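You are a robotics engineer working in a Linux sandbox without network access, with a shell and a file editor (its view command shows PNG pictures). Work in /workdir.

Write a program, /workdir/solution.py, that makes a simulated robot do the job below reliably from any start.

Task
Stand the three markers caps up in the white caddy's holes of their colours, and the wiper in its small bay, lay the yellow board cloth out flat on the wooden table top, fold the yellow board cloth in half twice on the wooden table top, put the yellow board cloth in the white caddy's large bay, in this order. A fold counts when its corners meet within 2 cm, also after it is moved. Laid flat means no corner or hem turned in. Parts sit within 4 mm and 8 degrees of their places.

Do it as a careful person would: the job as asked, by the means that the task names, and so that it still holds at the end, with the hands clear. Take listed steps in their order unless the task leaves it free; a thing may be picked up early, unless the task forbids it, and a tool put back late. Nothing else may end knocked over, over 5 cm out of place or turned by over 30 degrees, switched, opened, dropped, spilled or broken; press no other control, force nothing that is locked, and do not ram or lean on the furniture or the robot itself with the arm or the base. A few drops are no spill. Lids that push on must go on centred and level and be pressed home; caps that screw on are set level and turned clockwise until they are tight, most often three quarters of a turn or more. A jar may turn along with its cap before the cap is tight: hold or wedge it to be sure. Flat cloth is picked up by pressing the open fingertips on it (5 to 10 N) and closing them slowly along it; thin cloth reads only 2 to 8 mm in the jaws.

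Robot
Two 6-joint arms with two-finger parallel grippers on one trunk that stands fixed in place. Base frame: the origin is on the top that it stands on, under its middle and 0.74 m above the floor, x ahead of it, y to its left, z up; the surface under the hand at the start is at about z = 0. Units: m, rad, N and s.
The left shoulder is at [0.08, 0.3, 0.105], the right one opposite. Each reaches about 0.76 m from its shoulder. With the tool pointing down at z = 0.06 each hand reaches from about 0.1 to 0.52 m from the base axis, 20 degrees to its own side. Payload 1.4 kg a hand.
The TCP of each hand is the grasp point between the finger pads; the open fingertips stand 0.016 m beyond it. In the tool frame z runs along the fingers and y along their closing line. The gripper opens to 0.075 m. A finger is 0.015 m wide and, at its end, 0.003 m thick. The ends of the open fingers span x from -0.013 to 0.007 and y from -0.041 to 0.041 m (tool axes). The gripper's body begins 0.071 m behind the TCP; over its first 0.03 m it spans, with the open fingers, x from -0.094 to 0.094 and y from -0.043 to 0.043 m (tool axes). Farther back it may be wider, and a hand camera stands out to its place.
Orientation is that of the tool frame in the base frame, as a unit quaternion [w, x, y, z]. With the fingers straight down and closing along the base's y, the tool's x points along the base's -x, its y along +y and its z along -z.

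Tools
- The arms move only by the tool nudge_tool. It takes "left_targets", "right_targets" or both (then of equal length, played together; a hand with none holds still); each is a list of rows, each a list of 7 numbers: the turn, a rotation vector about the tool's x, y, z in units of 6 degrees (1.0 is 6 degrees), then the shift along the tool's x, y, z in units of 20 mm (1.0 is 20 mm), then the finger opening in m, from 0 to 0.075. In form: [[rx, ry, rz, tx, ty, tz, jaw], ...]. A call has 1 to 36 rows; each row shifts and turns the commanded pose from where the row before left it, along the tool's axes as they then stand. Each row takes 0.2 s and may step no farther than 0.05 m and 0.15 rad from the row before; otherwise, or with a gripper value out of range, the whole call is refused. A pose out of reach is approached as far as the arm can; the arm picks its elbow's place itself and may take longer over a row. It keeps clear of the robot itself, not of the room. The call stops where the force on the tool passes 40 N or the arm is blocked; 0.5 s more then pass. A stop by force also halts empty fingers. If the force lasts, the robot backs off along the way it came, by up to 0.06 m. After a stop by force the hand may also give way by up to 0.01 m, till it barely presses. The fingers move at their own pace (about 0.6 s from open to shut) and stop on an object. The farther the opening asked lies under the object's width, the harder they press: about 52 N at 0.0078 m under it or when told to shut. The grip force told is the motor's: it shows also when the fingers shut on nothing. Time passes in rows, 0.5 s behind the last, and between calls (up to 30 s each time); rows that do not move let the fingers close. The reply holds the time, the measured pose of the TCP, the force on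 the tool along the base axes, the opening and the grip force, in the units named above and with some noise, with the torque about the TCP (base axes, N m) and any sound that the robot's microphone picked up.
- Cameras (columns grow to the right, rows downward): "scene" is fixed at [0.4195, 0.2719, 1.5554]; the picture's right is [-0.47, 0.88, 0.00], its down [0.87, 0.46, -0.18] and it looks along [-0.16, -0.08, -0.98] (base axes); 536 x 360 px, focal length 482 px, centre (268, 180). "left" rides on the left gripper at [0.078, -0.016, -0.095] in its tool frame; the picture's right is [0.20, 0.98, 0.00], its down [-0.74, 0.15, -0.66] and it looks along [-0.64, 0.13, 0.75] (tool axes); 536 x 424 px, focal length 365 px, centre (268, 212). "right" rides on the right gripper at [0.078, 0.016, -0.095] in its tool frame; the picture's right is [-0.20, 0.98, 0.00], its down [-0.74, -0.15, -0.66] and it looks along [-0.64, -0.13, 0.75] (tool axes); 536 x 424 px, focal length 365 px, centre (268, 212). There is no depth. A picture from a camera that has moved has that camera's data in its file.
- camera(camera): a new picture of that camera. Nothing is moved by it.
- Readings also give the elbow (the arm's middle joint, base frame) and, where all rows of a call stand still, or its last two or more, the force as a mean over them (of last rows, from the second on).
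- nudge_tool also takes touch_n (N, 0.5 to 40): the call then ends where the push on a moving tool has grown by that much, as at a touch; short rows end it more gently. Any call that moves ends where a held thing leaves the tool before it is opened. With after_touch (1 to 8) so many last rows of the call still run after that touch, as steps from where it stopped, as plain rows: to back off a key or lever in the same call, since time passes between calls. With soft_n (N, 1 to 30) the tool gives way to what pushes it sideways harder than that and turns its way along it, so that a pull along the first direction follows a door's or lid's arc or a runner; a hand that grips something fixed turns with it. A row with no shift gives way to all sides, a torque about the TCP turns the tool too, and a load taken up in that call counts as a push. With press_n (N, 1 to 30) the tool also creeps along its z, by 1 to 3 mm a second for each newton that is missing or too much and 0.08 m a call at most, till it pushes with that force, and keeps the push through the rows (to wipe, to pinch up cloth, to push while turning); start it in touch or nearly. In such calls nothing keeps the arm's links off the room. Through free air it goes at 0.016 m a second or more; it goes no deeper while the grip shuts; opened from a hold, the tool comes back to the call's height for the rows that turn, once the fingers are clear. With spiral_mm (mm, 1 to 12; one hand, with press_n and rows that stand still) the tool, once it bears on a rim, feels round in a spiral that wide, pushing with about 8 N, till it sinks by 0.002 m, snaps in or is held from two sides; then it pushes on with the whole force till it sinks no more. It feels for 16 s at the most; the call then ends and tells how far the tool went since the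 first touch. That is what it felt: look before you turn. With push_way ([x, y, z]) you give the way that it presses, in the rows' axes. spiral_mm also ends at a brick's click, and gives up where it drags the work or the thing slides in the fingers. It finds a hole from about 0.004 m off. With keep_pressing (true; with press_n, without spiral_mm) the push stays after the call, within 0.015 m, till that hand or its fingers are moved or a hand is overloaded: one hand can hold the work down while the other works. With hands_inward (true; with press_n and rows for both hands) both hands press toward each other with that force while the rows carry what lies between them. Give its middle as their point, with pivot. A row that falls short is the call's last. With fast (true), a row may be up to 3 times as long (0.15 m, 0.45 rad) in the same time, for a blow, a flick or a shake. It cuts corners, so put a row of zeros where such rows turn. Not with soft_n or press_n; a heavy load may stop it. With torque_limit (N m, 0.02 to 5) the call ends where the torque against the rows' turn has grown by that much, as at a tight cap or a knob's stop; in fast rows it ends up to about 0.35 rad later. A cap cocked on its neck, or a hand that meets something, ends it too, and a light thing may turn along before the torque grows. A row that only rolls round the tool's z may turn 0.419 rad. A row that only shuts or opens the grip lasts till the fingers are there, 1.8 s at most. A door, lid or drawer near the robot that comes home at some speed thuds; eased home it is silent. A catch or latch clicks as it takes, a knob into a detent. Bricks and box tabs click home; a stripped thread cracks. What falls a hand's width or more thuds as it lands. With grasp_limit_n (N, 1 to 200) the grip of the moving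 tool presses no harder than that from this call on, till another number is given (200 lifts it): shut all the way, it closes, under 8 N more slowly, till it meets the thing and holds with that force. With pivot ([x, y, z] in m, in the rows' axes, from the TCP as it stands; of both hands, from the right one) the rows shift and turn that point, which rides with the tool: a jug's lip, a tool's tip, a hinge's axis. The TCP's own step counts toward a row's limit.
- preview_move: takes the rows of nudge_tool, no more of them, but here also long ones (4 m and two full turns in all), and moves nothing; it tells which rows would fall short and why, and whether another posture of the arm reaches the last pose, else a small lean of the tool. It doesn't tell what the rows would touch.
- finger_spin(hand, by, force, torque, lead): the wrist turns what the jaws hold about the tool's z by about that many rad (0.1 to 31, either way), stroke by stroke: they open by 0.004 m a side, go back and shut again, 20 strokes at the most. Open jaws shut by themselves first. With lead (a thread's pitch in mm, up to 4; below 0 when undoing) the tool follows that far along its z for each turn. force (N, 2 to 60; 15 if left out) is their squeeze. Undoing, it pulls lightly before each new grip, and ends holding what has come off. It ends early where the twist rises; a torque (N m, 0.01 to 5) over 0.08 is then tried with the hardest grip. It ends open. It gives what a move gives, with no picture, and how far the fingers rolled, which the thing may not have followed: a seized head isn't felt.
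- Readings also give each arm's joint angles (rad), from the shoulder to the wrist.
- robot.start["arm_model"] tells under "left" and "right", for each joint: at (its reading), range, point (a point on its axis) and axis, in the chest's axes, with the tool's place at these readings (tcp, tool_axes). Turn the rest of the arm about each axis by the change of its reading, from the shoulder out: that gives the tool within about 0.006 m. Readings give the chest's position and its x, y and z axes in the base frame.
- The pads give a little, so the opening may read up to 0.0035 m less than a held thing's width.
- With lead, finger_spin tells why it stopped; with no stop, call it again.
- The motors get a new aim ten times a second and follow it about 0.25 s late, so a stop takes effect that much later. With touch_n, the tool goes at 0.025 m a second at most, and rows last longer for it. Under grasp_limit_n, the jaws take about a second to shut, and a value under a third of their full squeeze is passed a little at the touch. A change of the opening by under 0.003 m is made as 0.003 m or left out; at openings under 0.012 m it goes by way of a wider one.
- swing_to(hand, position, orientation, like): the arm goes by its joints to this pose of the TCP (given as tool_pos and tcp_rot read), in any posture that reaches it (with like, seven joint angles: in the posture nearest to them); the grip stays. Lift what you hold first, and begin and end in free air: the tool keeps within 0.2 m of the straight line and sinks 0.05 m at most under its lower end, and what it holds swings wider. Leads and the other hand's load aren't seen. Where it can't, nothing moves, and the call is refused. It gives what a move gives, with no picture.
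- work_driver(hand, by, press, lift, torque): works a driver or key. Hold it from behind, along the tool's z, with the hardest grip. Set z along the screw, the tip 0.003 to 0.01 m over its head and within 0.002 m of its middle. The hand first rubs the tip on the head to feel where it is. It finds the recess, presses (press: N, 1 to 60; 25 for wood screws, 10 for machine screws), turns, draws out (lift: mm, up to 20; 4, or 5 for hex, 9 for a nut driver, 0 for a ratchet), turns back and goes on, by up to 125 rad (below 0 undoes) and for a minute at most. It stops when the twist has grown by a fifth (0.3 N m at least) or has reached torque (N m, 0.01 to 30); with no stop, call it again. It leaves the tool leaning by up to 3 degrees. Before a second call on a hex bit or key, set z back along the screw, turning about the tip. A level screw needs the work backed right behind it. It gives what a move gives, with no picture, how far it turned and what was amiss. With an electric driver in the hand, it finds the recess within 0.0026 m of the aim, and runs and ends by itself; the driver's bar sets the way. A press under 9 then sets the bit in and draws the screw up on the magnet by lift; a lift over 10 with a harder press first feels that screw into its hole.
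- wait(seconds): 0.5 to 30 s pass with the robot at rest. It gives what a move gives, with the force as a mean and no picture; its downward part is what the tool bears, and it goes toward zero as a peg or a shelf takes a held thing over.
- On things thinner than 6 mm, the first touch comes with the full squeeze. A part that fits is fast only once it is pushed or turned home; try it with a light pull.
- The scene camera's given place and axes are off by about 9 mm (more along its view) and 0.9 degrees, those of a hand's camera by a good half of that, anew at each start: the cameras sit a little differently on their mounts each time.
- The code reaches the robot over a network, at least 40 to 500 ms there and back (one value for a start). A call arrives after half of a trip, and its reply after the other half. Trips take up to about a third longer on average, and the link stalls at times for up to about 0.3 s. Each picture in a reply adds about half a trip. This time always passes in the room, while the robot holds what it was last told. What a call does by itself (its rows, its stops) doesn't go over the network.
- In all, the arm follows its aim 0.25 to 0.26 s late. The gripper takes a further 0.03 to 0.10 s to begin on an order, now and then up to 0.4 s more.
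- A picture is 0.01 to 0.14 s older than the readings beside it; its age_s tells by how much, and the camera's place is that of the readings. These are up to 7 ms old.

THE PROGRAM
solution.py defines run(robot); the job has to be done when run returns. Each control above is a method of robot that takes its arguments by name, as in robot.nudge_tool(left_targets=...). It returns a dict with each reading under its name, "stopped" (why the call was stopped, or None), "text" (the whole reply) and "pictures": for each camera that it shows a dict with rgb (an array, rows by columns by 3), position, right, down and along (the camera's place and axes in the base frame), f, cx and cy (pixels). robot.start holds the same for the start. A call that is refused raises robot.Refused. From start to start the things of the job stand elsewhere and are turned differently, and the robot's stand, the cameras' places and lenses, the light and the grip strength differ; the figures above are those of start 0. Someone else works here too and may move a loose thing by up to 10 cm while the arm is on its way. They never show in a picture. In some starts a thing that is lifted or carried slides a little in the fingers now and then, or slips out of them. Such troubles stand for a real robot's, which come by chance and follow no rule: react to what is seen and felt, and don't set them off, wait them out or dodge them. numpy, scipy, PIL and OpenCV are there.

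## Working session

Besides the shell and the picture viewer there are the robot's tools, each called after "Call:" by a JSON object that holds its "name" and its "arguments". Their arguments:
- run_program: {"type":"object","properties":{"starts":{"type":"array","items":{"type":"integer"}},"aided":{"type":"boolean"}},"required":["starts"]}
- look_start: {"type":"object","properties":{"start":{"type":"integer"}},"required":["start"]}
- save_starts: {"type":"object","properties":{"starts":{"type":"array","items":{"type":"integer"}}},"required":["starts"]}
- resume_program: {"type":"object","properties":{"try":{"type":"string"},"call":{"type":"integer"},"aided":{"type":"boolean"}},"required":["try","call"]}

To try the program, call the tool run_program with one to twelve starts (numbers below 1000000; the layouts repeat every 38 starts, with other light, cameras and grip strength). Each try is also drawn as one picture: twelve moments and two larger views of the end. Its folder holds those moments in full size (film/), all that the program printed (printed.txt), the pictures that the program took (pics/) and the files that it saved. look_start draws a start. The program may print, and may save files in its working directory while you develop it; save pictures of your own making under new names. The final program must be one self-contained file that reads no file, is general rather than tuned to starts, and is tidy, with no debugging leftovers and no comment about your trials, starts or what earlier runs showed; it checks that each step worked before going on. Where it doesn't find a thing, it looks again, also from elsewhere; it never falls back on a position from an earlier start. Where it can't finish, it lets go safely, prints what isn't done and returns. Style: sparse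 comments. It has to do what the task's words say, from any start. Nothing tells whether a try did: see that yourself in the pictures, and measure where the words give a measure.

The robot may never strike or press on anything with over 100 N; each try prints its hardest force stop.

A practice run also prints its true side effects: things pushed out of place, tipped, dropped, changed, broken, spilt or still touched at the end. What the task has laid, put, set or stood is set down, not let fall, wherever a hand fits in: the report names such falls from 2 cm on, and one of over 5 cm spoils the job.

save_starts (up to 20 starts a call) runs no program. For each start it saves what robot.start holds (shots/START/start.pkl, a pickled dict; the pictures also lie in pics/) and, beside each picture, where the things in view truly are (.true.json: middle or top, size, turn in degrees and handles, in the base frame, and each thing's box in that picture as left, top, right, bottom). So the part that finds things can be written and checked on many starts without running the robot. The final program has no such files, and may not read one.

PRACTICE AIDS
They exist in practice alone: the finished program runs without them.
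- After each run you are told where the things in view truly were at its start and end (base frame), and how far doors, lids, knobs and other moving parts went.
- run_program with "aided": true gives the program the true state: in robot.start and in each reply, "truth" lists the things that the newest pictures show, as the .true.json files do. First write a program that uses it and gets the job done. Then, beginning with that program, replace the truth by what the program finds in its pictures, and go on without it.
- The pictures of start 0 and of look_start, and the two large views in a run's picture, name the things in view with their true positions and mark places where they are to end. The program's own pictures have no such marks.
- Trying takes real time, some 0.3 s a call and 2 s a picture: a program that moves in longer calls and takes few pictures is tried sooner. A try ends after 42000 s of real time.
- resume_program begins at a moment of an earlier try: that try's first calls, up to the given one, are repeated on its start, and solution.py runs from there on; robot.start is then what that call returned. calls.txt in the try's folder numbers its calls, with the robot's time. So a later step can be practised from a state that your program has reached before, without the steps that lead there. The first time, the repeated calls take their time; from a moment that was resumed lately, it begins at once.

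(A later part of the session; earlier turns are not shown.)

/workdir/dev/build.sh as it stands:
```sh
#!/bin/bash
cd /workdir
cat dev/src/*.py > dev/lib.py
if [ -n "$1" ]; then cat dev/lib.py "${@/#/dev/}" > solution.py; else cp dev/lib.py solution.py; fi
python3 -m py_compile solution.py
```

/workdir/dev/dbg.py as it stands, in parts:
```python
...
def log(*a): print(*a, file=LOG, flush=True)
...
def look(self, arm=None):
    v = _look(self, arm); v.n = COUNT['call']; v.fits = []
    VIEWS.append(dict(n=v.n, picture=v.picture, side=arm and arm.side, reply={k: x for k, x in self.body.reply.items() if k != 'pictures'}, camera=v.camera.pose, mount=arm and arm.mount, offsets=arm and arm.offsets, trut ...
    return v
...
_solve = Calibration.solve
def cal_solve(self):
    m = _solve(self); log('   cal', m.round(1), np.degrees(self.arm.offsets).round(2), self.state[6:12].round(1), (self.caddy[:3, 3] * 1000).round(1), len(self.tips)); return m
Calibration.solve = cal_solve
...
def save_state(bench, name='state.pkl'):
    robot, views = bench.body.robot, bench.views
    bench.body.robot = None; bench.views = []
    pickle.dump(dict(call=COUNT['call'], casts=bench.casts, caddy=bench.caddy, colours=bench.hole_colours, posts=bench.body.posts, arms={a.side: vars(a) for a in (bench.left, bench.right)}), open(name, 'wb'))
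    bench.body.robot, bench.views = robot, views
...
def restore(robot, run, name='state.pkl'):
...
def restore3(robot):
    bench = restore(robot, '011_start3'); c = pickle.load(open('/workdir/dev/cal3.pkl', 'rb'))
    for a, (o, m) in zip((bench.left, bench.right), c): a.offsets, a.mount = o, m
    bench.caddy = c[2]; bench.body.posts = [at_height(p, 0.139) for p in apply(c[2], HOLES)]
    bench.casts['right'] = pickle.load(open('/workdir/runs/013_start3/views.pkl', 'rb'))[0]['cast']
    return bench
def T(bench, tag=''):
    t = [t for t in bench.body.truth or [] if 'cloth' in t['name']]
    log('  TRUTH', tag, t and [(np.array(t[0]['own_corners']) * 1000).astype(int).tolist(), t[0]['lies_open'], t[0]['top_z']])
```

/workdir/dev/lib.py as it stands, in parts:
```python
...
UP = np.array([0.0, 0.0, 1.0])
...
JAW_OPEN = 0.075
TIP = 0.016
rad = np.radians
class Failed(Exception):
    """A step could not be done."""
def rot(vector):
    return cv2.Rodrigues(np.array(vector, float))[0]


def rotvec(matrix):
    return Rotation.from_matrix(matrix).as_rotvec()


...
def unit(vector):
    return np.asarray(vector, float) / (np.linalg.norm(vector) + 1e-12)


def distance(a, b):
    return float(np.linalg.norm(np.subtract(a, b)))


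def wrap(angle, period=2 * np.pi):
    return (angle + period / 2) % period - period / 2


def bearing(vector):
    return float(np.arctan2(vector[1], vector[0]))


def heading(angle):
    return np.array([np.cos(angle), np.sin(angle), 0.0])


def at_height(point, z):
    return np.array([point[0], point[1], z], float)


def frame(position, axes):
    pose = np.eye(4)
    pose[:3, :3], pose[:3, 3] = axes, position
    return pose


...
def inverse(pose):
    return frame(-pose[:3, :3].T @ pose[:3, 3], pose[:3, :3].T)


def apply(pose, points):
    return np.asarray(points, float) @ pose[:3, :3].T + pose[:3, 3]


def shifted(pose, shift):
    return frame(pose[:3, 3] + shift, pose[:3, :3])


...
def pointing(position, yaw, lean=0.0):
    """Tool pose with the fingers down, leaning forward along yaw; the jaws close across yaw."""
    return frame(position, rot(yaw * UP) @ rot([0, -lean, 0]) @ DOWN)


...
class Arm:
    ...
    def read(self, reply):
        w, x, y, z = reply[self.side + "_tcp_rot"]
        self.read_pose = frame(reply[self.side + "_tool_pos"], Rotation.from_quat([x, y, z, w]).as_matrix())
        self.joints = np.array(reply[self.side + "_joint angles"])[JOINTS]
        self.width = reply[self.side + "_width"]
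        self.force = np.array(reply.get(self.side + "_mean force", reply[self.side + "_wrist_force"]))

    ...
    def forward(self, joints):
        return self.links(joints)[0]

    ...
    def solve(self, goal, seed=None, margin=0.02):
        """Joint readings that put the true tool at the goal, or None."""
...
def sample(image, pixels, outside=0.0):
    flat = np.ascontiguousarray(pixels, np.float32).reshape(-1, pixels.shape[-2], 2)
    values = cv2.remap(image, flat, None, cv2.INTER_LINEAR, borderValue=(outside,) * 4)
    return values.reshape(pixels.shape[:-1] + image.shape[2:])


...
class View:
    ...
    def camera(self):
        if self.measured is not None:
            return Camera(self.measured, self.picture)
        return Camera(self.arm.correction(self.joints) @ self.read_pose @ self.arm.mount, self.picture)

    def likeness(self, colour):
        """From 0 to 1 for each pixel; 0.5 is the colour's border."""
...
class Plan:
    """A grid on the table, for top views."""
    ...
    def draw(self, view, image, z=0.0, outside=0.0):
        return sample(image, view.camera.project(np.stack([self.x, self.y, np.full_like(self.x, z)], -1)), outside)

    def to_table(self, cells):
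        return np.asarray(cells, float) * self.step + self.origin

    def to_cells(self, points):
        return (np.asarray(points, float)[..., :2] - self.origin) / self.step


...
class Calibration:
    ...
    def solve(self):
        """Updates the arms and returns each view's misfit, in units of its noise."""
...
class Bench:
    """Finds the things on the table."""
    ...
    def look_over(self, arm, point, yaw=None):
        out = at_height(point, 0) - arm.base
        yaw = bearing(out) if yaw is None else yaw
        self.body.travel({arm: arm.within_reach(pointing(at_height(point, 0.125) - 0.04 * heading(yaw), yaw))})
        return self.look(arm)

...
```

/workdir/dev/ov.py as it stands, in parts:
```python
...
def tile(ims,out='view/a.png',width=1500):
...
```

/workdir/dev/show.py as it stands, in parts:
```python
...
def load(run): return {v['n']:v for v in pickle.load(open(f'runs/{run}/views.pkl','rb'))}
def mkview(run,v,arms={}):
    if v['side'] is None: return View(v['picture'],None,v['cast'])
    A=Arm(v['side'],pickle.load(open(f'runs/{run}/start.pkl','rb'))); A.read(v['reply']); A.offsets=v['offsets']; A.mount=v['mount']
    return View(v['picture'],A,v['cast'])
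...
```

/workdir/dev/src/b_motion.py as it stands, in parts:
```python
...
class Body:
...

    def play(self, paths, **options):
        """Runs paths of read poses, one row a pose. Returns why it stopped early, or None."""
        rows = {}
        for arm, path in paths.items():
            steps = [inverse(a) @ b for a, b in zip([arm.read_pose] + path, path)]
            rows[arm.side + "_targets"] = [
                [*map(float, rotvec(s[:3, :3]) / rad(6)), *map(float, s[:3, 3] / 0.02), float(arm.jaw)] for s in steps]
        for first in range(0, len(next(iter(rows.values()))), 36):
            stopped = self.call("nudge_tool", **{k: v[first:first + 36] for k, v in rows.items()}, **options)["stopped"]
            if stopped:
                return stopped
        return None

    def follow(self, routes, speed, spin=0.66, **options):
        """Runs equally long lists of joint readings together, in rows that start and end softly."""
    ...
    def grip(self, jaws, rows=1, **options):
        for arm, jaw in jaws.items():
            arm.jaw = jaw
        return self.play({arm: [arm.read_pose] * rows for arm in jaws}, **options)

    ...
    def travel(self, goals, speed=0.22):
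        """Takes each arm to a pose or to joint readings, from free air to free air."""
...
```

View /workdir/view/a.png

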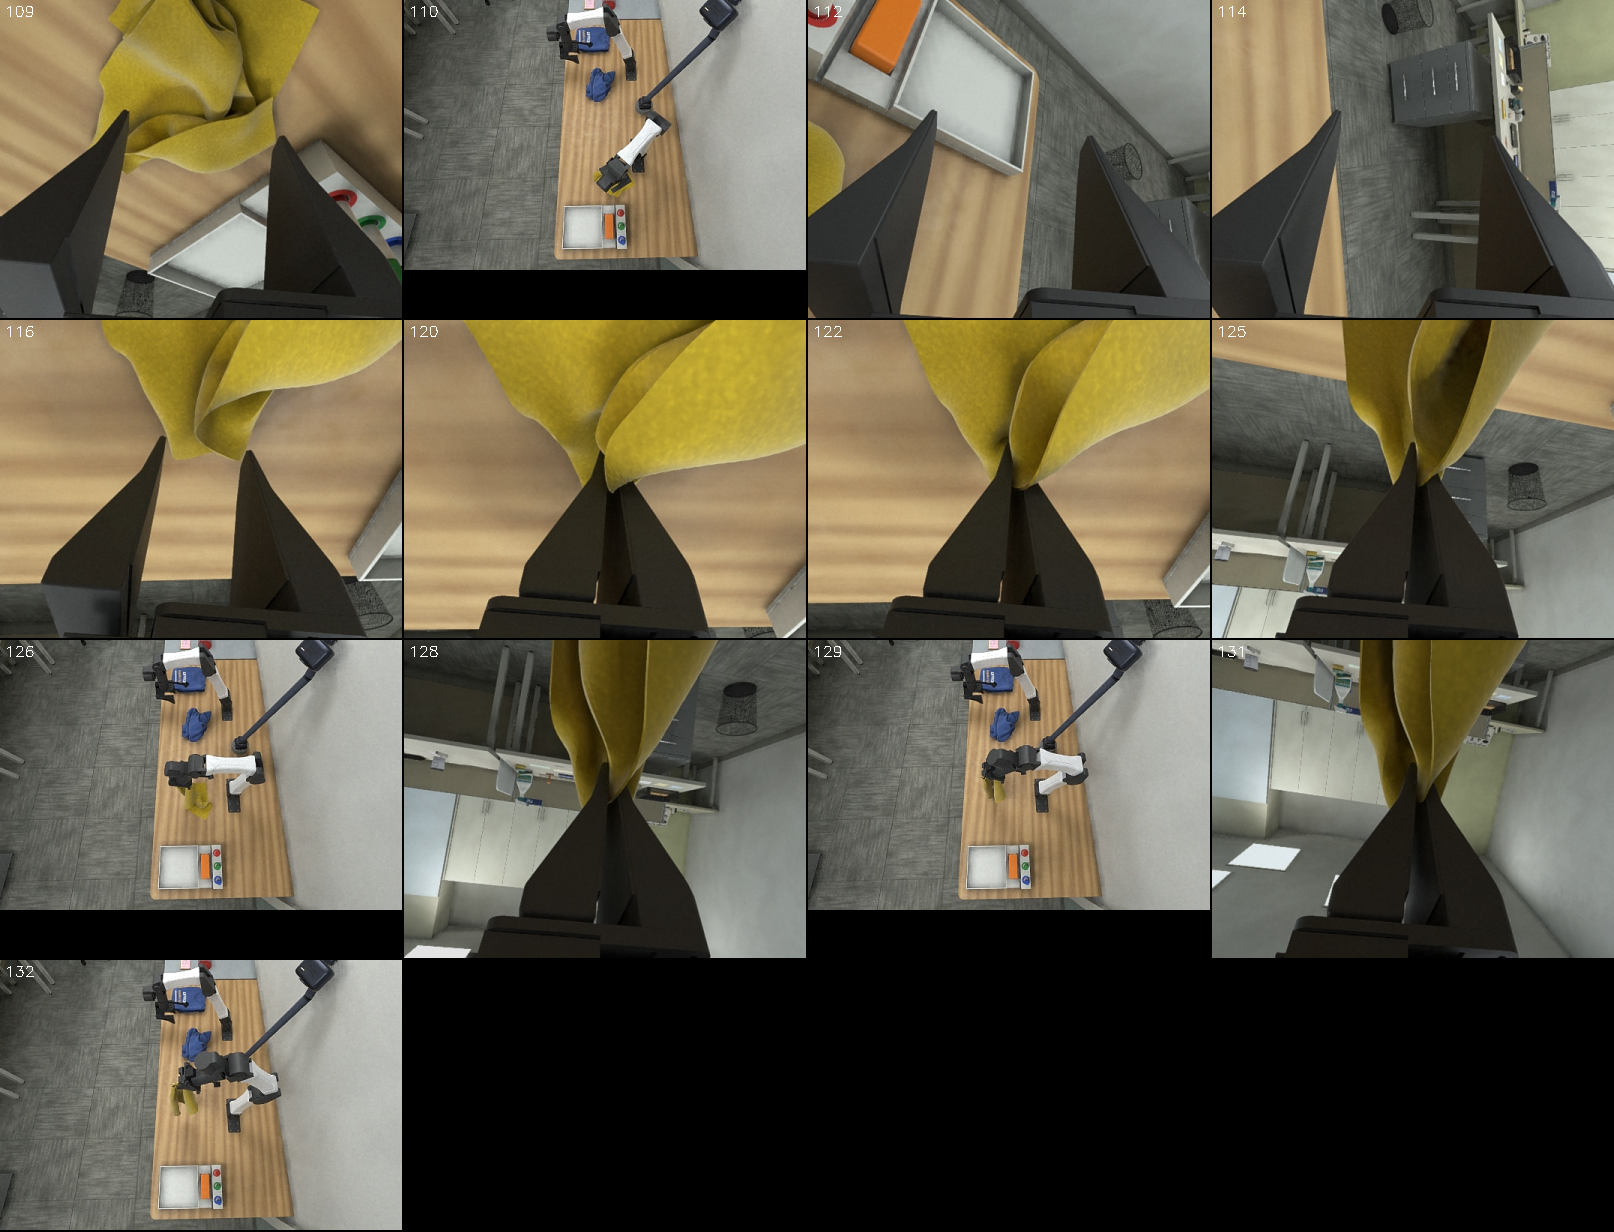

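View /workdir/runs/012_start3/film.png

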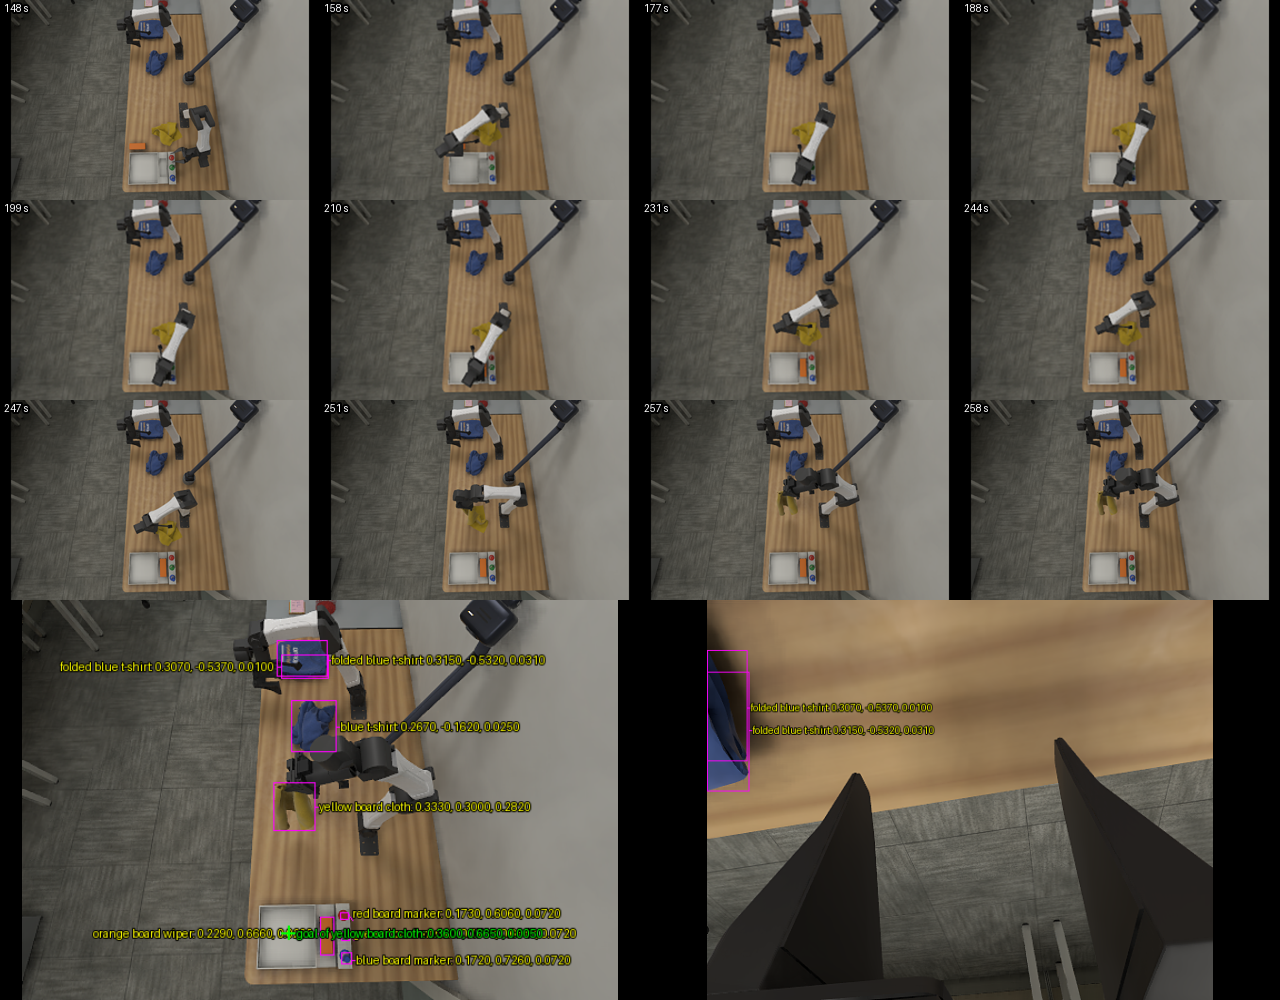

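```bash
cd /workdir && python3 - <<'EOF'
import re
p='dev/src/b_motion.py'; s=open(p).read()
s=s.replace('''    def play(self, paths, **options):
        """Runs paths of read poses, one row a pose. Returns why it stopped early, or None."""
        rows = {}
        for arm, path in paths.items():
            steps = [inverse(a) @ b for a, b in zip([arm.read_pose] + path, path)]
            rows[arm.side + "_targets"] = [
                [*map(float, rotvec(s[:3, :3]) / rad(6)), *map(float, s[:3, 3] / 0.02), float(arm.jaw)] for s in steps]
''','''    def play(self, paths, gradually=False, **options):
        """Runs paths of read poses, one row a pose. Returns why it stopped early, or None."""
        rows = {}
        for arm, path in paths.items():
            steps = [inverse(a) @ b for a, b in zip([arm.read_pose] + path, path)]
            jaws = np.linspace(min(max(arm.width, 0), JAW_OPEN) if gradually else arm.jaw, arm.jaw, len(path) + 1)[1:]
            rows[arm.side + "_targets"] = [[*map(float, rotvec(s[:3, :3]) / rad(6)), *map(float, s[:3, 3] / 0.02), float(jaw)]
                                           for s, jaw in zip(steps, jaws)]
''')
open(p,'w').write(s)
EOF
cat > dev/src/h_outline.py <<'EOF'


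CLOTH_SIDE = 0.3
TABLE = Plan((-0.05, 0.6), (-0.25, 0.85), 0.002)


class Corner:
    """A corner of the cloth's outline: its tip, the ways that its two edges run from there, and their angle."""

    def __init__(self, tip, first, second):
        self.tip, self.edges = tip, (first, second)
        self.inward = unit(first + second)
        self.angle = float(np.arccos(np.clip(first @ second, -1, 1)))


class Outline:
    """The cloth's outline on the table, pieced together from views; the nearer camera counts for more."""

    def __init__(self, views, z=0.002):
        total, weights = 0, 1e-9
        for view in views:
            eye = view.camera.position
            weight = (TABLE.draw(view, view.clear, z) > 0.99) / ((TABLE.x - eye[0]) ** 2 + (TABLE.y - eye[1]) ** 2 + eye[2] ** 2) ** 4
            total, weights = total + weight * TABLE.draw(view, view.likeness("yellow"), z), weights + weight
        self.known = np.float32(weights > 1e-8)
        mask = cv2.morphologyEx(np.uint8(total / weights > 0.5), cv2.MORPH_OPEN, np.ones((2, 2), np.uint8))
        contours = cv2.findContours(cv2.morphologyEx(mask, cv2.MORPH_CLOSE, np.ones((3, 3), np.uint8)),
                                    cv2.RETR_EXTERNAL, cv2.CHAIN_APPROX_NONE)[0]
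        self.area, self.points, self.seen = 0.0, np.zeros((0, 3)), np.zeros(0, bool)
        if contours:
            self.trace(max(contours, key=cv2.contourArea)[:, 0], z)

    def trace(self, cells, z):
        self.area = cv2.contourArea(cells) * TABLE.step ** 2
        cells = ndimage.gaussian_filter1d(cells.astype(float), 1.0, axis=0, mode="wrap")
        closed = np.r_[cells, cells[:1]]
        lengths = np.r_[0, np.cumsum(np.linalg.norm(np.diff(closed, axis=0), axis=1))]
        cells = np.stack([np.interp(np.arange(0, lengths[-1], 1.0), lengths, column) for column in closed.T], 1)
        self.points = np.c_[TABLE.to_table(cells), np.full(len(cells), z)]
        self.seen = sample(cv2.erode(self.known, np.ones((7, 7), np.uint8)), cells) > 0.99

    def corner(self, index, reach=0.04):
        steps = np.arange(3, int(reach / TABLE.step))
        edges = []
        for sign in (-1, 1):
            points = self.points[(index + sign * steps) % len(self.points)]
            way = np.linalg.svd(points - points.mean(0), full_matrices=False)[2][0]
            edges.append(way * np.sign(way @ (points[-1] - points[0])))
        return Corner(self.points[index], *edges)

    def tip(self, way):
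        """The corner that reaches farthest this way, or None if that is not in sight."""
        if self.area < 0.001:
            return None
        index = int(np.argmax(self.points @ way))
        return self.corner(index) if self.seen[np.arange(index - 8, index + 9) % len(self.seen)].all() else None
EOF
cat > dev/src/i_cloth.py <<'EOF'


def fingertips(point, yaw, lean=0.0):
    pose = pointing(point, yaw, lean)
    return shifted(pose, -pose[:3, :3] @ [0.003, 0, TIP])


def tips_of(arm):
    return apply(arm.pose, [0.003, 0, TIP])


def yaw_of(arm):
    """The yaw that the hand would have if it were set upright the shortest way."""
    axes = arm.pose[:3, :3]
    tilt = np.cross(axes[:, 2], -UP)
    return bearing(-rot(unit(tilt) * np.arccos(np.clip(-axes[2, 2], -1, 1))) @ axes[:, 0])


class Hands:
    """Pinches and carries cloth."""

    def __init__(self, bench):
        self.bench, self.body = bench, bench.body

    def posture(self, arm, point, yaw, seed):
        """Joint readings with the fingertips at the point, leaning outward by as little as it takes."""
        across = np.cross(unit(at_height(point, 0) - arm.base), UP)
        for lean in rad(np.arange(0, 91, 2.5)):
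            axes = rot(across * lean) @ pointing(point, yaw)[:3, :3]
            joints = arm.solve(frame(point - axes @ [0.003, 0, TIP], axes), seed, 0.06)
            if joints is not None:
                return joints
        raise Failed(f"the {arm.side} hand cannot reach {np.round(point, 2)}")

    def carry(self, routes, speed=0.15, **options):
        """Moves the fingertips in straight lines through each arm's list of (point, yaw)."""
        stops = {arm: np.array([[*point, yaw] for point, yaw in [(tips_of(arm), yaw_of(arm))] + route]) for arm, route in routes.items()}
        counts = np.max([np.linalg.norm(np.diff(rows[:, :3], axis=0), axis=1) for rows in stops.values()], 0) // 0.03 + 1
        joints = {}
        for arm, rows in stops.items():
            out = np.array([bearing(row[:3] - arm.base) for row in rows])
            rows[:, 3] = out + wrap(rows[:, 3] - out)
            joints[arm] = [arm.joints]
            for a, b, count in zip(rows, rows[1:], counts):
                for row in np.linspace(a, b, int(count) + 1)[1:]:
                    joints[arm].append(self.posture(arm, row[:3], row[3], joints[arm][-1]))
        return self.body.follow({arm: route[1:] for arm, route in joints.items()}, speed, **options)

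    def hover(self, spots, jaw, height=0.04):
        for arm in spots:
            arm.jaw = jaw
        self.body.travel({arm: self.posture(arm, at_height(point, height), yaw, None) for arm, (point, yaw) in spots.items()})

    def pinch(self, spots, rows=5):
        self.carry({arm: [(at_height(point, 0.005), yaw)] for arm, (point, yaw) in spots.items()}, 0.06)
        self.body.grip({arm: 0.0 for arm in spots}, rows, gradually=True, press_n=6)

    def let_go(self, arms, jaw=0.03):
        self.body.grip({arm: jaw for arm in arms}, 2)
        self.carry({arm: [(tips_of(arm) + 0.05 * UP, yaw_of(arm))] for arm in arms})
EOF
python3 - <<'EOF'
p='/workdir/dev/dbg.py'; s=open(p).read()
s=s.replace("""    m = _solve(self); log('   cal', m.round(1), np.degrees(self.arm.offsets).round(2), self.state[6:12].round(1), (self.caddy[:3, 3] * 1000).round(1), len(self.tips)); return m""",
"""    m = _solve(self); log('   cal', m.round(1), [np.degrees(a.offsets).round(1) for a in self.arms], (self.caddy[:3, 3] * 1000).round(1), len(self.tips)); return m""")
s+='''
def S(bench, tag=''):
    v = bench.look(); T(bench, tag); return v
def desc(c):
    return None if c is None else ((c.tip * 1000).astype(int)[:2], 'in', int(np.degrees(bearing(c.inward))), 'angle', int(np.degrees(c.angle)))
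def again(robot, run, name='state.pkl'):
    return restore(robot, run, name)
'''
open(p,'w').write(s)
EOF
cat > dev/exp_c2.py <<'EOF'
@guarded
def run(robot):
    bench = restore3(robot); body = bench.body; L, R = bench.left, bench.right; H = Hands(bench)
    L.jaw = 0.075
    v = bench.look_over(L, [0.2, 0.44, 0], rad(45))
    o = Outline([v], 0.01); c = o.tip(heading(0)); log('tip', desc(c), o.area)
    spot = {L: (c.tip + 0.025 * c.inward, bearing(-c.inward))}
    H.hover(spot, 0.035, 0.06); H.pinch(spot); bench.look(L)
    p = tips_of(L)
    H.carry({L: [(p + 0.15 * UP, 0), (np.array([0.33, 0.25, 0.4]), -0.2), (np.array([0.3, 0.02, 0.44]), -0.8)]}, 0.2); S(bench, 'hang')
    H.carry({L: [(np.array([0.3, 0.1, 0.3]), -0.6), (np.array([0.32, 0.42, 0.03]), 0.4)]}, 0.15); S(bench, 'laid')
    R.jaw = 0.075
    v = bench.look_over(R, [0.3, 0.08, 0]); T(bench)
    c = Outline([v]).tip(heading(rad(-92))); log('tip', desc(c))
    save_state(bench)
EOF
dev/build.sh dbg.py exp_c2.py; grep -n "def restore" -A9 dev/dbg.py | head -12
```

```text
61:def restore(robot, run, name='state.pkl'):
62-    S = pickle.load(open(f'/workdir/runs/{run}/{name}', 'rb')); now = robot.start
63-    first = pickle.load(open(f'/workdir/runs/{run}/start.pkl', 'rb')); pickle.dump(first, open('start.pkl', 'wb'))
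64-    class Old: start = first
65-    bench = Bench(Old); bench.body.robot = robot
66-    for a in (bench.left, bench.right): vars(a).update(S['arms'][a.side])
67-    bench.casts, bench.caddy, bench.hole_colours, bench.body.posts = S['casts'], S['caddy'], S['colours'], S['posts']
68-    bench.body.call('wait', seconds=0.5); COUNT['call'] = S['call']; COUNT['call'] += 1
69-    return bench
70:def restore3(robot):
71-    bench = restore(robot, '011_start3'); c = pickle.load(open('/workdir/dev/cal3.pkl', 'rb'))
72-    for a, (o, m) in zip((bench.left, bench.right), c): a.offsets, a.mount = o, m
```

Call:
{"name": "resume_program", "arguments": {"try": "011_start3", "call": 106, "aided": true}}

```text
start 3: the program ran to its end; ended at 219 s after 3 calls; force stops 0; side effects: none; picture: runs/015_start3/film.png
truly, at the start (base frame, m): red board marker middle [0.311, 0.286, 0.01], turned 88.0 degrees; green board marker middle [0.401, 0.379, 0.01], turned 79.0 degrees; blue board marker middle [0.386, 0.459, 0.01], turned 90.0 degrees; orange board wiper middle [0.406, 0.526, 0.015], turned -180.0 degrees; yellow board cloth middle [0.189, 0.436, 0.018], its own corners [[0.189, 0.353, 0.001], [0.083, 0.466, 0.002], [0.147, 0.486, 0.019], [0.291, 0.414, 0.001]], 29% lying open; wooden table top top [0.151, 0.035, 0.0], turned 90.0 degrees; white caddy's large bay top [0.36, 0.665, 0.005], turned 90.0 degrees; white caddy middle [0.303, 0.665, 0.025], turned 90.0 degrees; blue t-shirt middle [0.267, -0.162, 0.025], its own corners (two of the hem, then the upper outer ends) [[0.353, -0.161, 0.002], [0.269, -0.129, 0.014], [0.29, -0.261, 0.001], [0.283, -0.088, 0.001]], the middle of its top edge [0.201, -0.249, 0.003], 19% lying open; folded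 blue t-shirt middle [0.315, -0.532, 0.031], turned 91.0 degrees; folded blue t-shirt middle [0.307, -0.537, 0.01], turned 89.0 degrees
truly, at the end (base frame, m): red board marker middle [0.173, 0.606, 0.072], turned 4.0 degrees; green board marker middle [0.173, 0.664, 0.072], turned -3.0 degrees; blue board marker middle [0.172, 0.727, 0.072], turned 3.0 degrees; orange board wiper middle [0.228, 0.666, 0.02], turned -90.0 degrees; yellow board cloth middle [0.189, 0.436, 0.018], its own corners [[0.189, 0.353, 0.001], [0.083, 0.466, 0.002], [0.147, 0.486, 0.019], [0.291, 0.414, 0.001]], 29% lying open; wooden table top top [0.151, 0.035, 0.0], turned 90.0 degrees; white caddy's large bay top [0.36, 0.665, 0.005], turned 90.0 degrees; blue t-shirt middle [0.267, -0.162, 0.025], its own corners (two of the hem, then the upper outer ends) [[0.353, -0.161, 0.002], [0.269, -0.129, 0.014], [0.29, -0.261, 0.001], [0.283, -0.088, 0.001]], the middle of its top edge [0.201, -0.249, 0.003], 19% lying open; folded blue t-shirt middle [0.315, -0.532, 0.031], turned 91.0 degrees; folded blue t-shirt middle [0.307, -0.537, 0.01], turned 89.0 degrees; white caddy middle [0.304, 0.665, 0.025], turned 90.0 degrees
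Traceback (most recent call last):
  File "solution.py", line 1271, in run
    try: f(robot)
         ~^^^^^^^
  File "solution.py", line 1306, in run
    spot = {L: (c.tip + 0.025 * c.inward, bearing(-c.inward))}
                ^^^^^
AttributeError: 'NoneType' object has no attribute 'tip'
```

```bash
cd /workdir && cat runs/015_start3/log.txt | cut -c1-200 | head; python3 - <<'EOF'
import sys; sys.path.insert(0,'dev')
from show import *
V=load('015_start3'); v=mkview('015_start3',list(V.values())[0])
o=Outline([v],0.01); print(o.area,len(o.points),o.seen.mean())
im=TABLE.draw(v,v.picture['rgb']); 
for p,s in zip(TABLE.to_cells(o.points),o.seen): cv2.circle(im,tuple(np.round(p).astype(int).tolist()),0,(0,255,0) if s else (255,0,0),-1)
tile([v.picture['rgb'],im[220:500]])
EOF
```

```text
1 t216.1 {'seconds': 0.5}  
108 t218.6 l8 [172.5 412.  125.5] w75.0 f[2.7 1.7 1.5]   
109 camera left
tip None 0.020597999999999998
Traceback (most recent call last):
  File "solution.py", line 1271, in run
    try: f(robot)
         ~^^^^^^^
  File "solution.py", line 1306, in run
    spot = {L: (c.tip + 0.025 * c.inward, bearing(-c.inward))}
0.020597999999999998 390 0.7051282051282052
```

View /workdir/view/a.png

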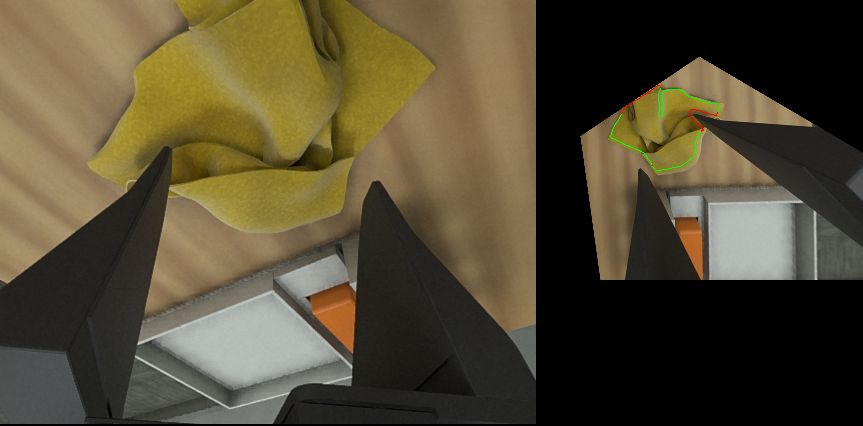

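```bash
cd /workdir && sed -i 's/cv2.morphologyEx(mask, cv2.MORPH_CLOSE, np.ones((3, 3), np.uint8)),$/cv2.morphologyEx(mask, cv2.MORPH_CLOSE, np.ones((7, 7), np.uint8)),/' dev/src/h_outline.py && sed -i 's/v = bench.look_over(L, \[0.2, 0.44, 0\], rad(45))/v = bench.look_over(L, [0.27, 0.43, 0], rad(30))/' dev/exp_c2.py && cat >> dev/show.py <<'EOF'
def top(run, ns, box=(0.05,0.55,-0.1,0.55), scale=2, z=0.002):
    V=load(run); vs=[mkview(run,V[n]) for n in ns]; o=Outline(vs,z); tot=0; W=1e-9
    for v in vs:
        e=v.camera.position; w=(TABLE.draw(v,v.clear,z)>0.99)/((TABLE.x-e[0])**2+(TABLE.y-e[1])**2+e[2]**2)**4
        tot=tot+w[...,None]*TABLE.draw(v,v.picture['rgb'],z); W=W+w
    im=cv2.resize(np.clip(tot/W[...,None]*1.2,0,255).astype(np.uint8),None,fx=scale,fy=scale)
    for p,s in zip(TABLE.to_cells(o.points),o.seen): cv2.circle(im,tuple(np.round((p+.5)*scale-.5).astype(int).tolist()),0,(0,255,0) if s else (255,0,0),-1)
    a,b=(TABLE.to_cells([[box[0],box[2]],[box[1],box[3]]])*scale).astype(int)
    return np.ascontiguousarray(im[a[1]:b[1],a[0]:b[0]].transpose(1,0,2)[::-1,::-1]),o
EOF
dev/build.sh dbg.py exp_c2.py
```

```text
(no output)
```

Call:
{"name": "resume_program", "arguments": {"try": "011_start3", "call": 106, "aided": true}}

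```text
start 3: the program ran to its end; ended at 219 s after 3 calls; force stops 0; side effects: none; picture: runs/016_start3/film.png
truly, at the start (base frame, m): red board marker middle [0.311, 0.286, 0.01], turned 88.0 degrees; green board marker middle [0.401, 0.379, 0.01], turned 79.0 degrees; blue board marker middle [0.386, 0.459, 0.01], turned 90.0 degrees; orange board wiper middle [0.406, 0.526, 0.015], turned -180.0 degrees; yellow board cloth middle [0.189, 0.436, 0.018], its own corners [[0.189, 0.353, 0.001], [0.083, 0.466, 0.002], [0.147, 0.486, 0.019], [0.291, 0.414, 0.001]], 29% lying open; wooden table top top [0.151, 0.035, 0.0], turned 90.0 degrees; white caddy's large bay top [0.36, 0.665, 0.005], turned 90.0 degrees; white caddy middle [0.303, 0.665, 0.025], turned 90.0 degrees; blue t-shirt middle [0.267, -0.162, 0.025], its own corners (two of the hem, then the upper outer ends) [[0.353, -0.161, 0.002], [0.269, -0.129, 0.014], [0.29, -0.261, 0.001], [0.283, -0.088, 0.001]], the middle of its top edge [0.201, -0.249, 0.003], 19% lying open; folded blue t-shirt middle [0.315, -0.532, 0.031], turned 91.0 degrees; folded blue t-shirt middle [0.307, -0.537, 0.01], turned 89.0 degrees
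truly, at the end (base frame, m): red board marker middle [0.173, 0.606, 0.072], turned 4.0 degrees; green board marker middle [0.173, 0.664, 0.072], turned -3.0 degrees; blue board marker middle [0.172, 0.727, 0.072], turned 3.0 degrees; orange board wiper middle [0.228, 0.666, 0.02], turned -90.0 degrees; yellow board cloth middle [0.189, 0.436, 0.018], its own corners [[0.189, 0.353, 0.001], [0.083, 0.466, 0.002], [0.147, 0.486, 0.019], [0.291, 0.414, 0.001]], 29% lying open; wooden table top top [0.151, 0.035, 0.0], turned 90.0 degrees; white caddy's large bay top [0.36, 0.665, 0.005], turned 90.0 degrees; blue t-shirt middle [0.267, -0.162, 0.025], its own corners (two of the hem, then the upper outer ends) [[0.353, -0.161, 0.002], [0.269, -0.129, 0.014], [0.29, -0.261, 0.001], [0.283, -0.088, 0.001]], the middle of its top edge [0.201, -0.249, 0.003], 19% lying open; folded blue t-shirt middle [0.315, -0.532, 0.031], turned 91.0 degrees; white caddy middle [0.304, 0.665, 0.025], turned 90.0 degrees; folded blue t-shirt middle [0.307, -0.537, 0.01], turned 89.0 degrees
Traceback (most recent call last):
  File "solution.py", line 1271, in run
    try: f(robot)
         ~^^^^^^^
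  File "solution.py", line 1306, in run
    spot = {L: (c.tip + 0.025 * c.inward, bearing(-c.inward))}
                ^^^^^
AttributeError: 'NoneType' object has no attribute 'tip'
```

```bash
cd /workdir; python3 - <<'EOF'
import sys; sys.path.insert(0,'dev')
from show import *
V=load('016_start3'); v=mkview('016_start3',V[109])
im,o=top('016_start3',[109],z=0.01,box=(0.05,0.45,0.25,0.65))
i=np.argmax(o.points[:,0]); print(o.points[i],o.seen[i-10:i+10])
tile([v.picture['rgb'],np.uint8(np.dstack([v.likeness('yellow')*255,v.clear*100,v.clear*0])),im])
EOF
```

```text
[0.31199973 0.40219949 0.01      ] [ True  True  True  True  True  True  True  True  True  True False False
 False False False False False False False  True]
```

View /workdir/view/a.png

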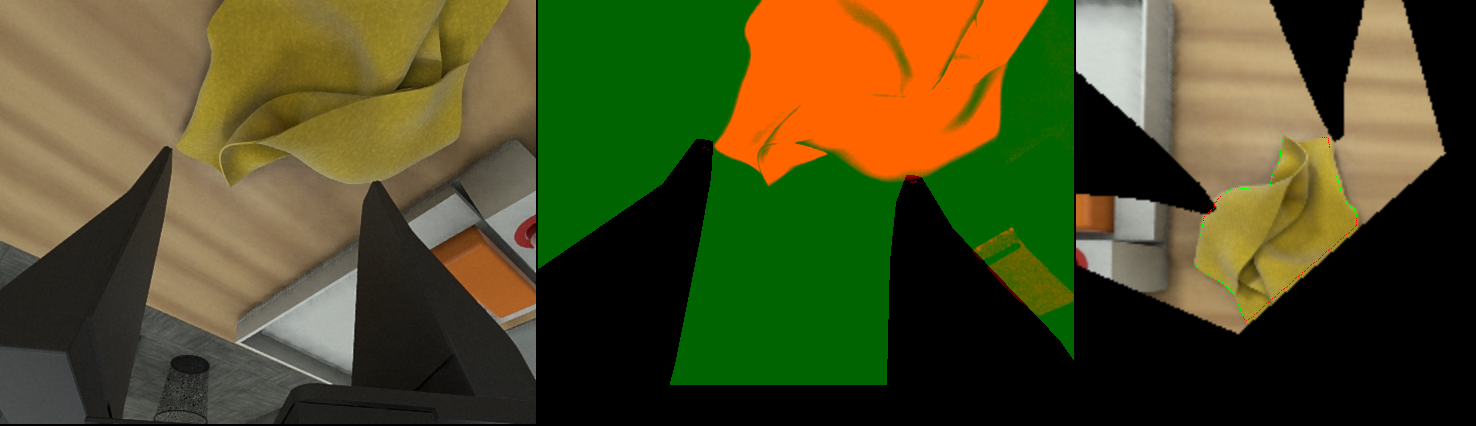

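```bash
cd /workdir && python3 - <<'EOF'
p='dev/src/i_cloth.py'; s=open(p).read()
s+='''
    def find_tip(self, arm, way, near):
        """The corner of the cloth that reaches farthest this way."""
        arm.jaw, views = JAW_OPEN, []
        for _ in range(4):
            out = unit(at_height(near, 0) - arm.base)
            views.append(self.bench.look_over(arm, near + 0.035 * out))
            outline = Outline(views)
            if outline.area < 0.001:
                views.append(self.bench.look())
                outline = Outline(views)
            if outline.area > 0.001:
                corner = outline.tip(way)
                if corner is not None and distance(corner.tip[:2], near[:2]) < 0.09:
                    return corner
                near = outline.points[np.argmax(outline.points @ way)]
        return None
'''
open(p,'w').write(s)
EOF
cat > dev/exp_c2.py <<'EOF'
@guarded
def run(robot):
    bench = restore3(robot); body = bench.body; L, R = bench.left, bench.right; H = Hands(bench)
    c = H.find_tip(L, heading(0), np.array([0.3, 0.41, 0])); log('tip', desc(c))
    spot = {L: (c.tip + 0.025 * c.inward, bearing(-c.inward))}
    H.hover(spot, 0.035, 0.06); H.pinch(spot); bench.look(L)
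    p = tips_of(L)
    H.carry({L: [(p + 0.15 * UP, 0), (np.array([0.33, 0.25, 0.4]), -0.2), (np.array([0.3, 0.02, 0.44]), -0.8)]}, 0.2); S(bench, 'hang')
    H.carry({L: [(np.array([0.3, 0.1, 0.3]), -0.6), (np.array([0.32, 0.42, 0.03]), 0.4)]}, 0.15); S(bench, 'laid')
    save_state(bench, 'laid.pkl')
    c = H.find_tip(R, heading(rad(-92)), np.array([0.3, 0.08, 0])); log('tip', desc(c))
    save_state(bench)
EOF
dev/build.sh dbg.py exp_c2.py
cat > dev/dry.py <<'EOF'
# kinematic dry run helpers
import sys,pickle; sys.path.insert(0,'dev'); from lib import *
np.set_printoptions(linewidth=200, suppress=True, precision=3)
class Fake:
    def __init__(s): s.start=pickle.load(open('/workdir/runs/011_start3/start.pkl','rb'))
def bench0():
    b=Bench(Fake()); body=b.body
    def play(paths, gradually=False, **o):
        for a,path in paths.items():
            for P in path:
                q=a.solve(P,a.joints,margin=-0.05)
                if q is None: print('   no IK',a.side,P[:3,3]); continue
                a.joints=q
            a.read_pose=a.forward(a.joints)
        print('  rows',len(path),{a.side:(tips_of(a),np.degrees(a.joints).round(0)) for a in paths})
    body.play=play
    return b
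EOF
python3 - <<'EOF'
import sys; sys.path.insert(0,'/workdir/dev')
from dry import *
b=bench0(); L,R=b.left,b.right; H=Hands(b)
H.hover({L:(np.array([.29,.41,0]),0.)},.035)
p=tips_of(L)
H.carry({L: [(p + 0.15 * UP, 0), (np.array([0.33, 0.25, 0.4]), -0.2), (np.array([0.3, 0.02, 0.44]), -0.8)]}, 0.2)
H.carry({L: [(np.array([0.3, 0.1, 0.3]), -0.6), (np.array([0.32, 0.42, 0.03]), 0.4)]}, 0.15)
EOF
```

```text
  rows 8 {'left': (array([0.29, 0.41, 0.04]), array([-22.,   8., 112.,  60.,  90., -22.]))}
  rows 18 {'left': (array([0.3 , 0.02, 0.44]), array([49., 13., 21., 84., 89.,  3.]))}
  rows 21 {'left': (array([0.32, 0.42, 0.03]), array([-25.,  16., 105.,  59.,  90.,  -2.]))}
```

Call:
{"name": "resume_program", "arguments": {"try": "011_start3", "call": 106, "aided": true}}

```text
start 3: the program ran to its end; ended at 251 s after 15 calls; force stops 0; side effects: board cloth is still touched; picture: runs/017_start3/film.png
truly, at the start (base frame, m): red board marker middle [0.311, 0.286, 0.01], turned 88.0 degrees; green board marker middle [0.401, 0.379, 0.01], turned 79.0 degrees; blue board marker middle [0.386, 0.459, 0.01], turned 90.0 degrees; orange board wiper middle [0.406, 0.526, 0.015], turned -180.0 degrees; yellow board cloth middle [0.189, 0.436, 0.018], its own corners [[0.189, 0.353, 0.001], [0.083, 0.466, 0.002], [0.147, 0.486, 0.019], [0.291, 0.414, 0.001]], 29% lying open; wooden table top top [0.151, 0.035, 0.0], turned 90.0 degrees; white caddy's large bay top [0.36, 0.665, 0.005], turned 90.0 degrees; white caddy middle [0.303, 0.665, 0.025], turned 90.0 degrees; blue t-shirt middle [0.267, -0.162, 0.025], its own corners (two of the hem, then the upper outer ends) [[0.353, -0.161, 0.002], [0.269, -0.129, 0.014], [0.29, -0.261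, 0.001], [0.283, -0.088, 0.001]], the middle of its top edge [0.201, -0.249, 0.003], 19% lying open; folded blue t-shirt middle [0.315, -0.532, 0.031], turned 91.0 degrees; folded blue t-shirt middle [0.307, -0.537, 0.01], turned 89.0 degrees
truly, at the end (base frame, m): red board marker middle [0.173, 0.606, 0.072], turned 4.0 degrees; green board marker middle [0.173, 0.664, 0.072], turned -3.0 degrees; blue board marker middle [0.172, 0.727, 0.072], turned 3.0 degrees; orange board wiper middle [0.228, 0.666, 0.02], turned -90.0 degrees; yellow board cloth middle [0.279, 0.281, 0.015], its own corners [[0.267, 0.156, 0.003], [0.24, 0.125, 0.005], [0.277, 0.255, 0.01], [0.285, 0.389, 0.018]], 31% lying open; wooden table top top [0.151, 0.035, 0.0], turned 90.0 degrees; white caddy's large bay top [0.36, 0.665, 0.005], turned 90.0 degrees; white caddy middle [0.304, 0.665, 0.025], turned 90.0 degrees; blue t-shirt middle [0.267, -0.162, 0.025], its own corners (two of the hem, then the upper outer ends) [[0.353, -0.161, 0.002], [0.269, -0.129, 0.014], [0.29, -0.261, 0.001], [0.283, -0.088, 0.001]], the middle of its top edge [0.201, -0.249, 0.003], 19% lying open
```

```bash
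cd /workdir; R=$(ls runs | tail -1); echo $R; cut -c1-230 runs/$R/log.txt
```

```text
017_start3
1 t216.1 {'seconds': 0.5}  
108 t218.0 l5 [294.8 405.6 126.4] w75.0 f[-3.4 -2.2 -2.6]   
109 camera left
tip (array([315, 405]), 'in', 139, 'angle', 98)
110 t221.8 l11 [300.7 419.7  78.7] w35.0 f[1.7 1.5 1. ]   
111 t224.0 l6 [298.6 419.   21. ] w35.0 f[ 1.2 -0.1  1.5]   
112 t226.9 l5 [298.2 419.6  15.6] w1.8 f[-0.22 -0.3   5.97] {'press_n': 6}  
113 camera left
114 t236.8 l21 [294.9  33.8 439.3] w1.7 f[-0.8  1.8 -3.4]   
115 camera scene
  TRUTH hang [[[272, 34, 132], [241, 60, 93], [294, 24, 250], [305, 59, 368]], 0.15, 0.436]
116 t244.2 l20 [330.8 412.1  48.5] w1.7 f[ 0.  -0.4  1.7]   
117 camera scene
  TRUTH laid [[[267, 156, 3], [240, 125, 5], [277, 255, 10], [285, 389, 18]], 0.31, 0.053]
118 t248.1 r11 [295.7  74.7 126.2] w75.0 f[2.1 3.6 1.9]   
119 camera right
120 t250.4 r3 [245.2 121.3 124.6] w75.0 f[-3.3 -6.1 -3.5]   
121 camera right
tip (array([245, 126]), 'in', 89, 'angle', 88)
```

```bash
cd /workdir && python3 - <<'EOF'
import sys; sys.path.insert(0,'dev')
from show import *
R='017_start3'; V=load(R)
im,o=top(R,[119,121],box=(0.1,0.5,-0.05,0.45))
im2,o=top(R,[117],box=(0.1,0.5,-0.05,0.5))
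tile([draw(V[n],0.75) for n in (113,119,121)]+[im,im2],width=1250)
EOF
```

```text
(no output)
```

View /workdir/view/a.png

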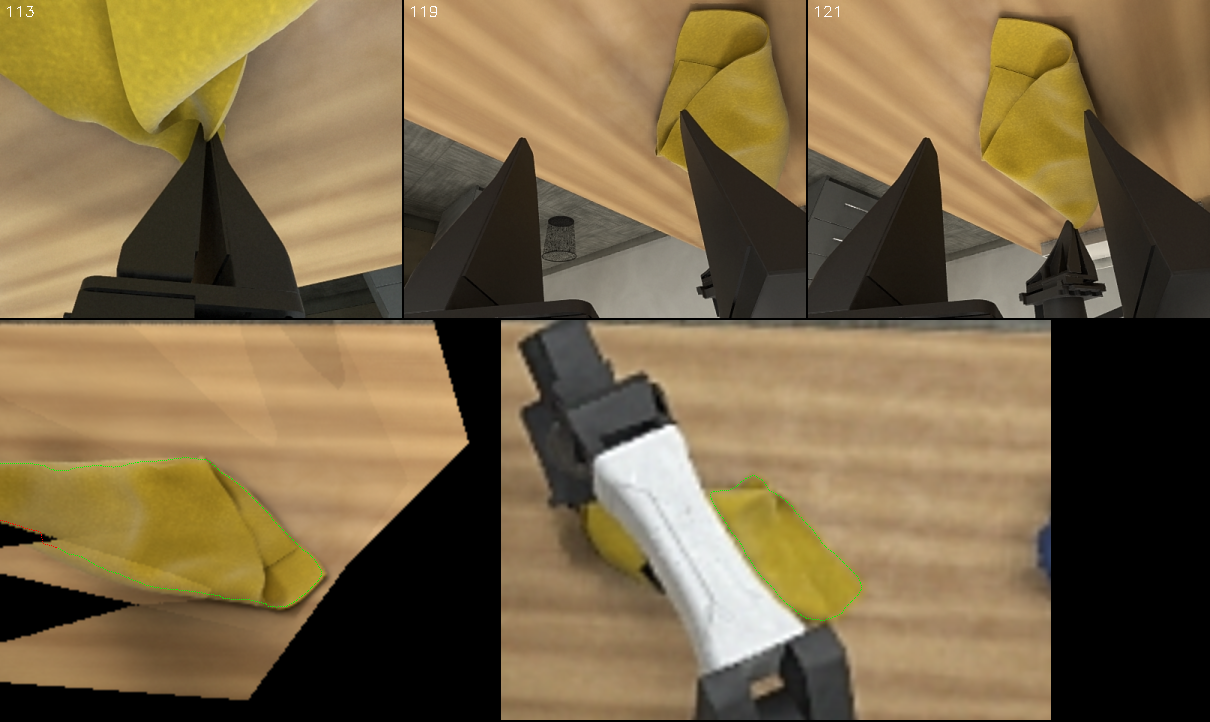

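```bash
cd /workdir
cat > dev/exp_c3.py <<'EOF'
P = lambda *a: np.array(a, float)
def go(bench):
    body = bench.body; L, R = bench.left, bench.right; H = Hands(bench)
    tip, inward = P(0.245, 0.126, 0), heading(rad(89))
    spot = {R: (tip + 0.018 * inward, bearing(inward))}
    H.hover(spot, 0.028); H.pinch(spot); bench.look(R)
    span = distance(tips_of(L), tips_of(R)); log('span', span)
    way = heading(rad(80)) * span / 2
    def both(x, y, z): return P(x, y, z) + way, P(x, y, z) - way
    def route(points, yl, yr): return {L: [(both(*p)[0], yl) for p in points], R: [(both(*p)[1], yr) for p in points]}
    H.carry(route([(0.31, 0.24, 0.12), (0.38, 0.19, 0.3), (0.45, 0.17, 0.28)], 0.2, 0.7), 0.2); S(bench, 'hang2')
    H.carry(route([(0.45, 0.17, 0.24), (0.21, 0.19, 0.03)], 0.5, 0.9), 0.15); S(bench, 'laid2')
    save_state(bench, 'laid.pkl')
    H.let_go([L]); S(bench, 'free')
    c = H.find_tip(L, heading(rad(-10)), P(0.42, 0.16, 0)); log('tip', desc(c))
    save_state(bench)
@guarded
def run(robot):
    go(restore(robot, '017_start3'))
EOF
cat > dev/dryrun.sh <<'EOF'
#!/bin/bash
# dryrun.sh exp.py : kinematics only
cd /workdir; python3 - "$1" <<'PY'
import sys; sys.path.insert(0,'/workdir/dev')
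from dry import *
guarded=lambda f:f; log=print; S=T=save_state=lambda *a,**k:None; desc=lambda c:c
exec(open('/workdir/dev/'+sys.argv[1]).read())
b=bench0(); b.look=lambda *a:None
Hands.find_tip=lambda s,arm,way,near: Corner(near,-heading(bearing(way)+.8),-heading(bearing(way)-.8))
if 'dry_start' in globals(): dry_start(b)
go(b)
PY
EOF
chmod +x dev/dryrun.sh; cat >> dev/exp_c3.py <<'EOF'
def dry_start(b): Hands(b).hover({b.left: (P(.33,.412,0), .4)}, 0, 0.03)
EOF
dev/build.sh dbg.py exp_c3.py; dev/dryrun.sh exp_c3.py; tail -3 runs/017_start3/calls.txt | cut -c1-100
```

```text
  rows 9 {'left': (array([0.33 , 0.412, 0.03 ]), array([-23.,  17., 103.,  60.,  90.,   0.]))}
  rows 15 {'right': (array([0.245, 0.144, 0.04 ]), array([ 69.,  59.,  32.,  82.,  90., -20.]))}
  rows 4 {'right': (array([0.245, 0.144, 0.005]), array([ 69.,  62.,  34.,  79.,  90., -20.]))}
  rows 5 {'right': (array([0.245, 0.144, 0.005]), array([ 69.,  62.,  34.,  79.,  90., -20.]))}
span 0.28220090615445603
  rows 15 {'left': (array([0.474, 0.309, 0.28 ]), array([-3., 21., 42., 82., 89.,  9.])), 'right': (array([0.425, 0.031, 0.28 ]), array([42., 29., 35., 70., 90.,  2.]))}
  rows 14 {'left': (array([0.235, 0.329, 0.03 ]), array([-13.,  -8., 130.,  58.,  90.,  15.])), 'right': (array([0.185, 0.051, 0.03 ]), array([68., 34., 78., 68., 90., 17.]))}
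  rows 2 {'left': (array([0.235, 0.329, 0.03 ]), array([-13.,  -8., 130.,  58.,  90.,  15.]))}
  rows 3 {'left': (array([0.234, 0.329, 0.08 ]), array([-13., -11., 121.,  70.,  90.,  15.]))}
tip <lib.Corner object at 0x7fcbf79afcb0>
119 248.5 s camera
120 250.4 s nudge_tool
121 250.8 s camera
```

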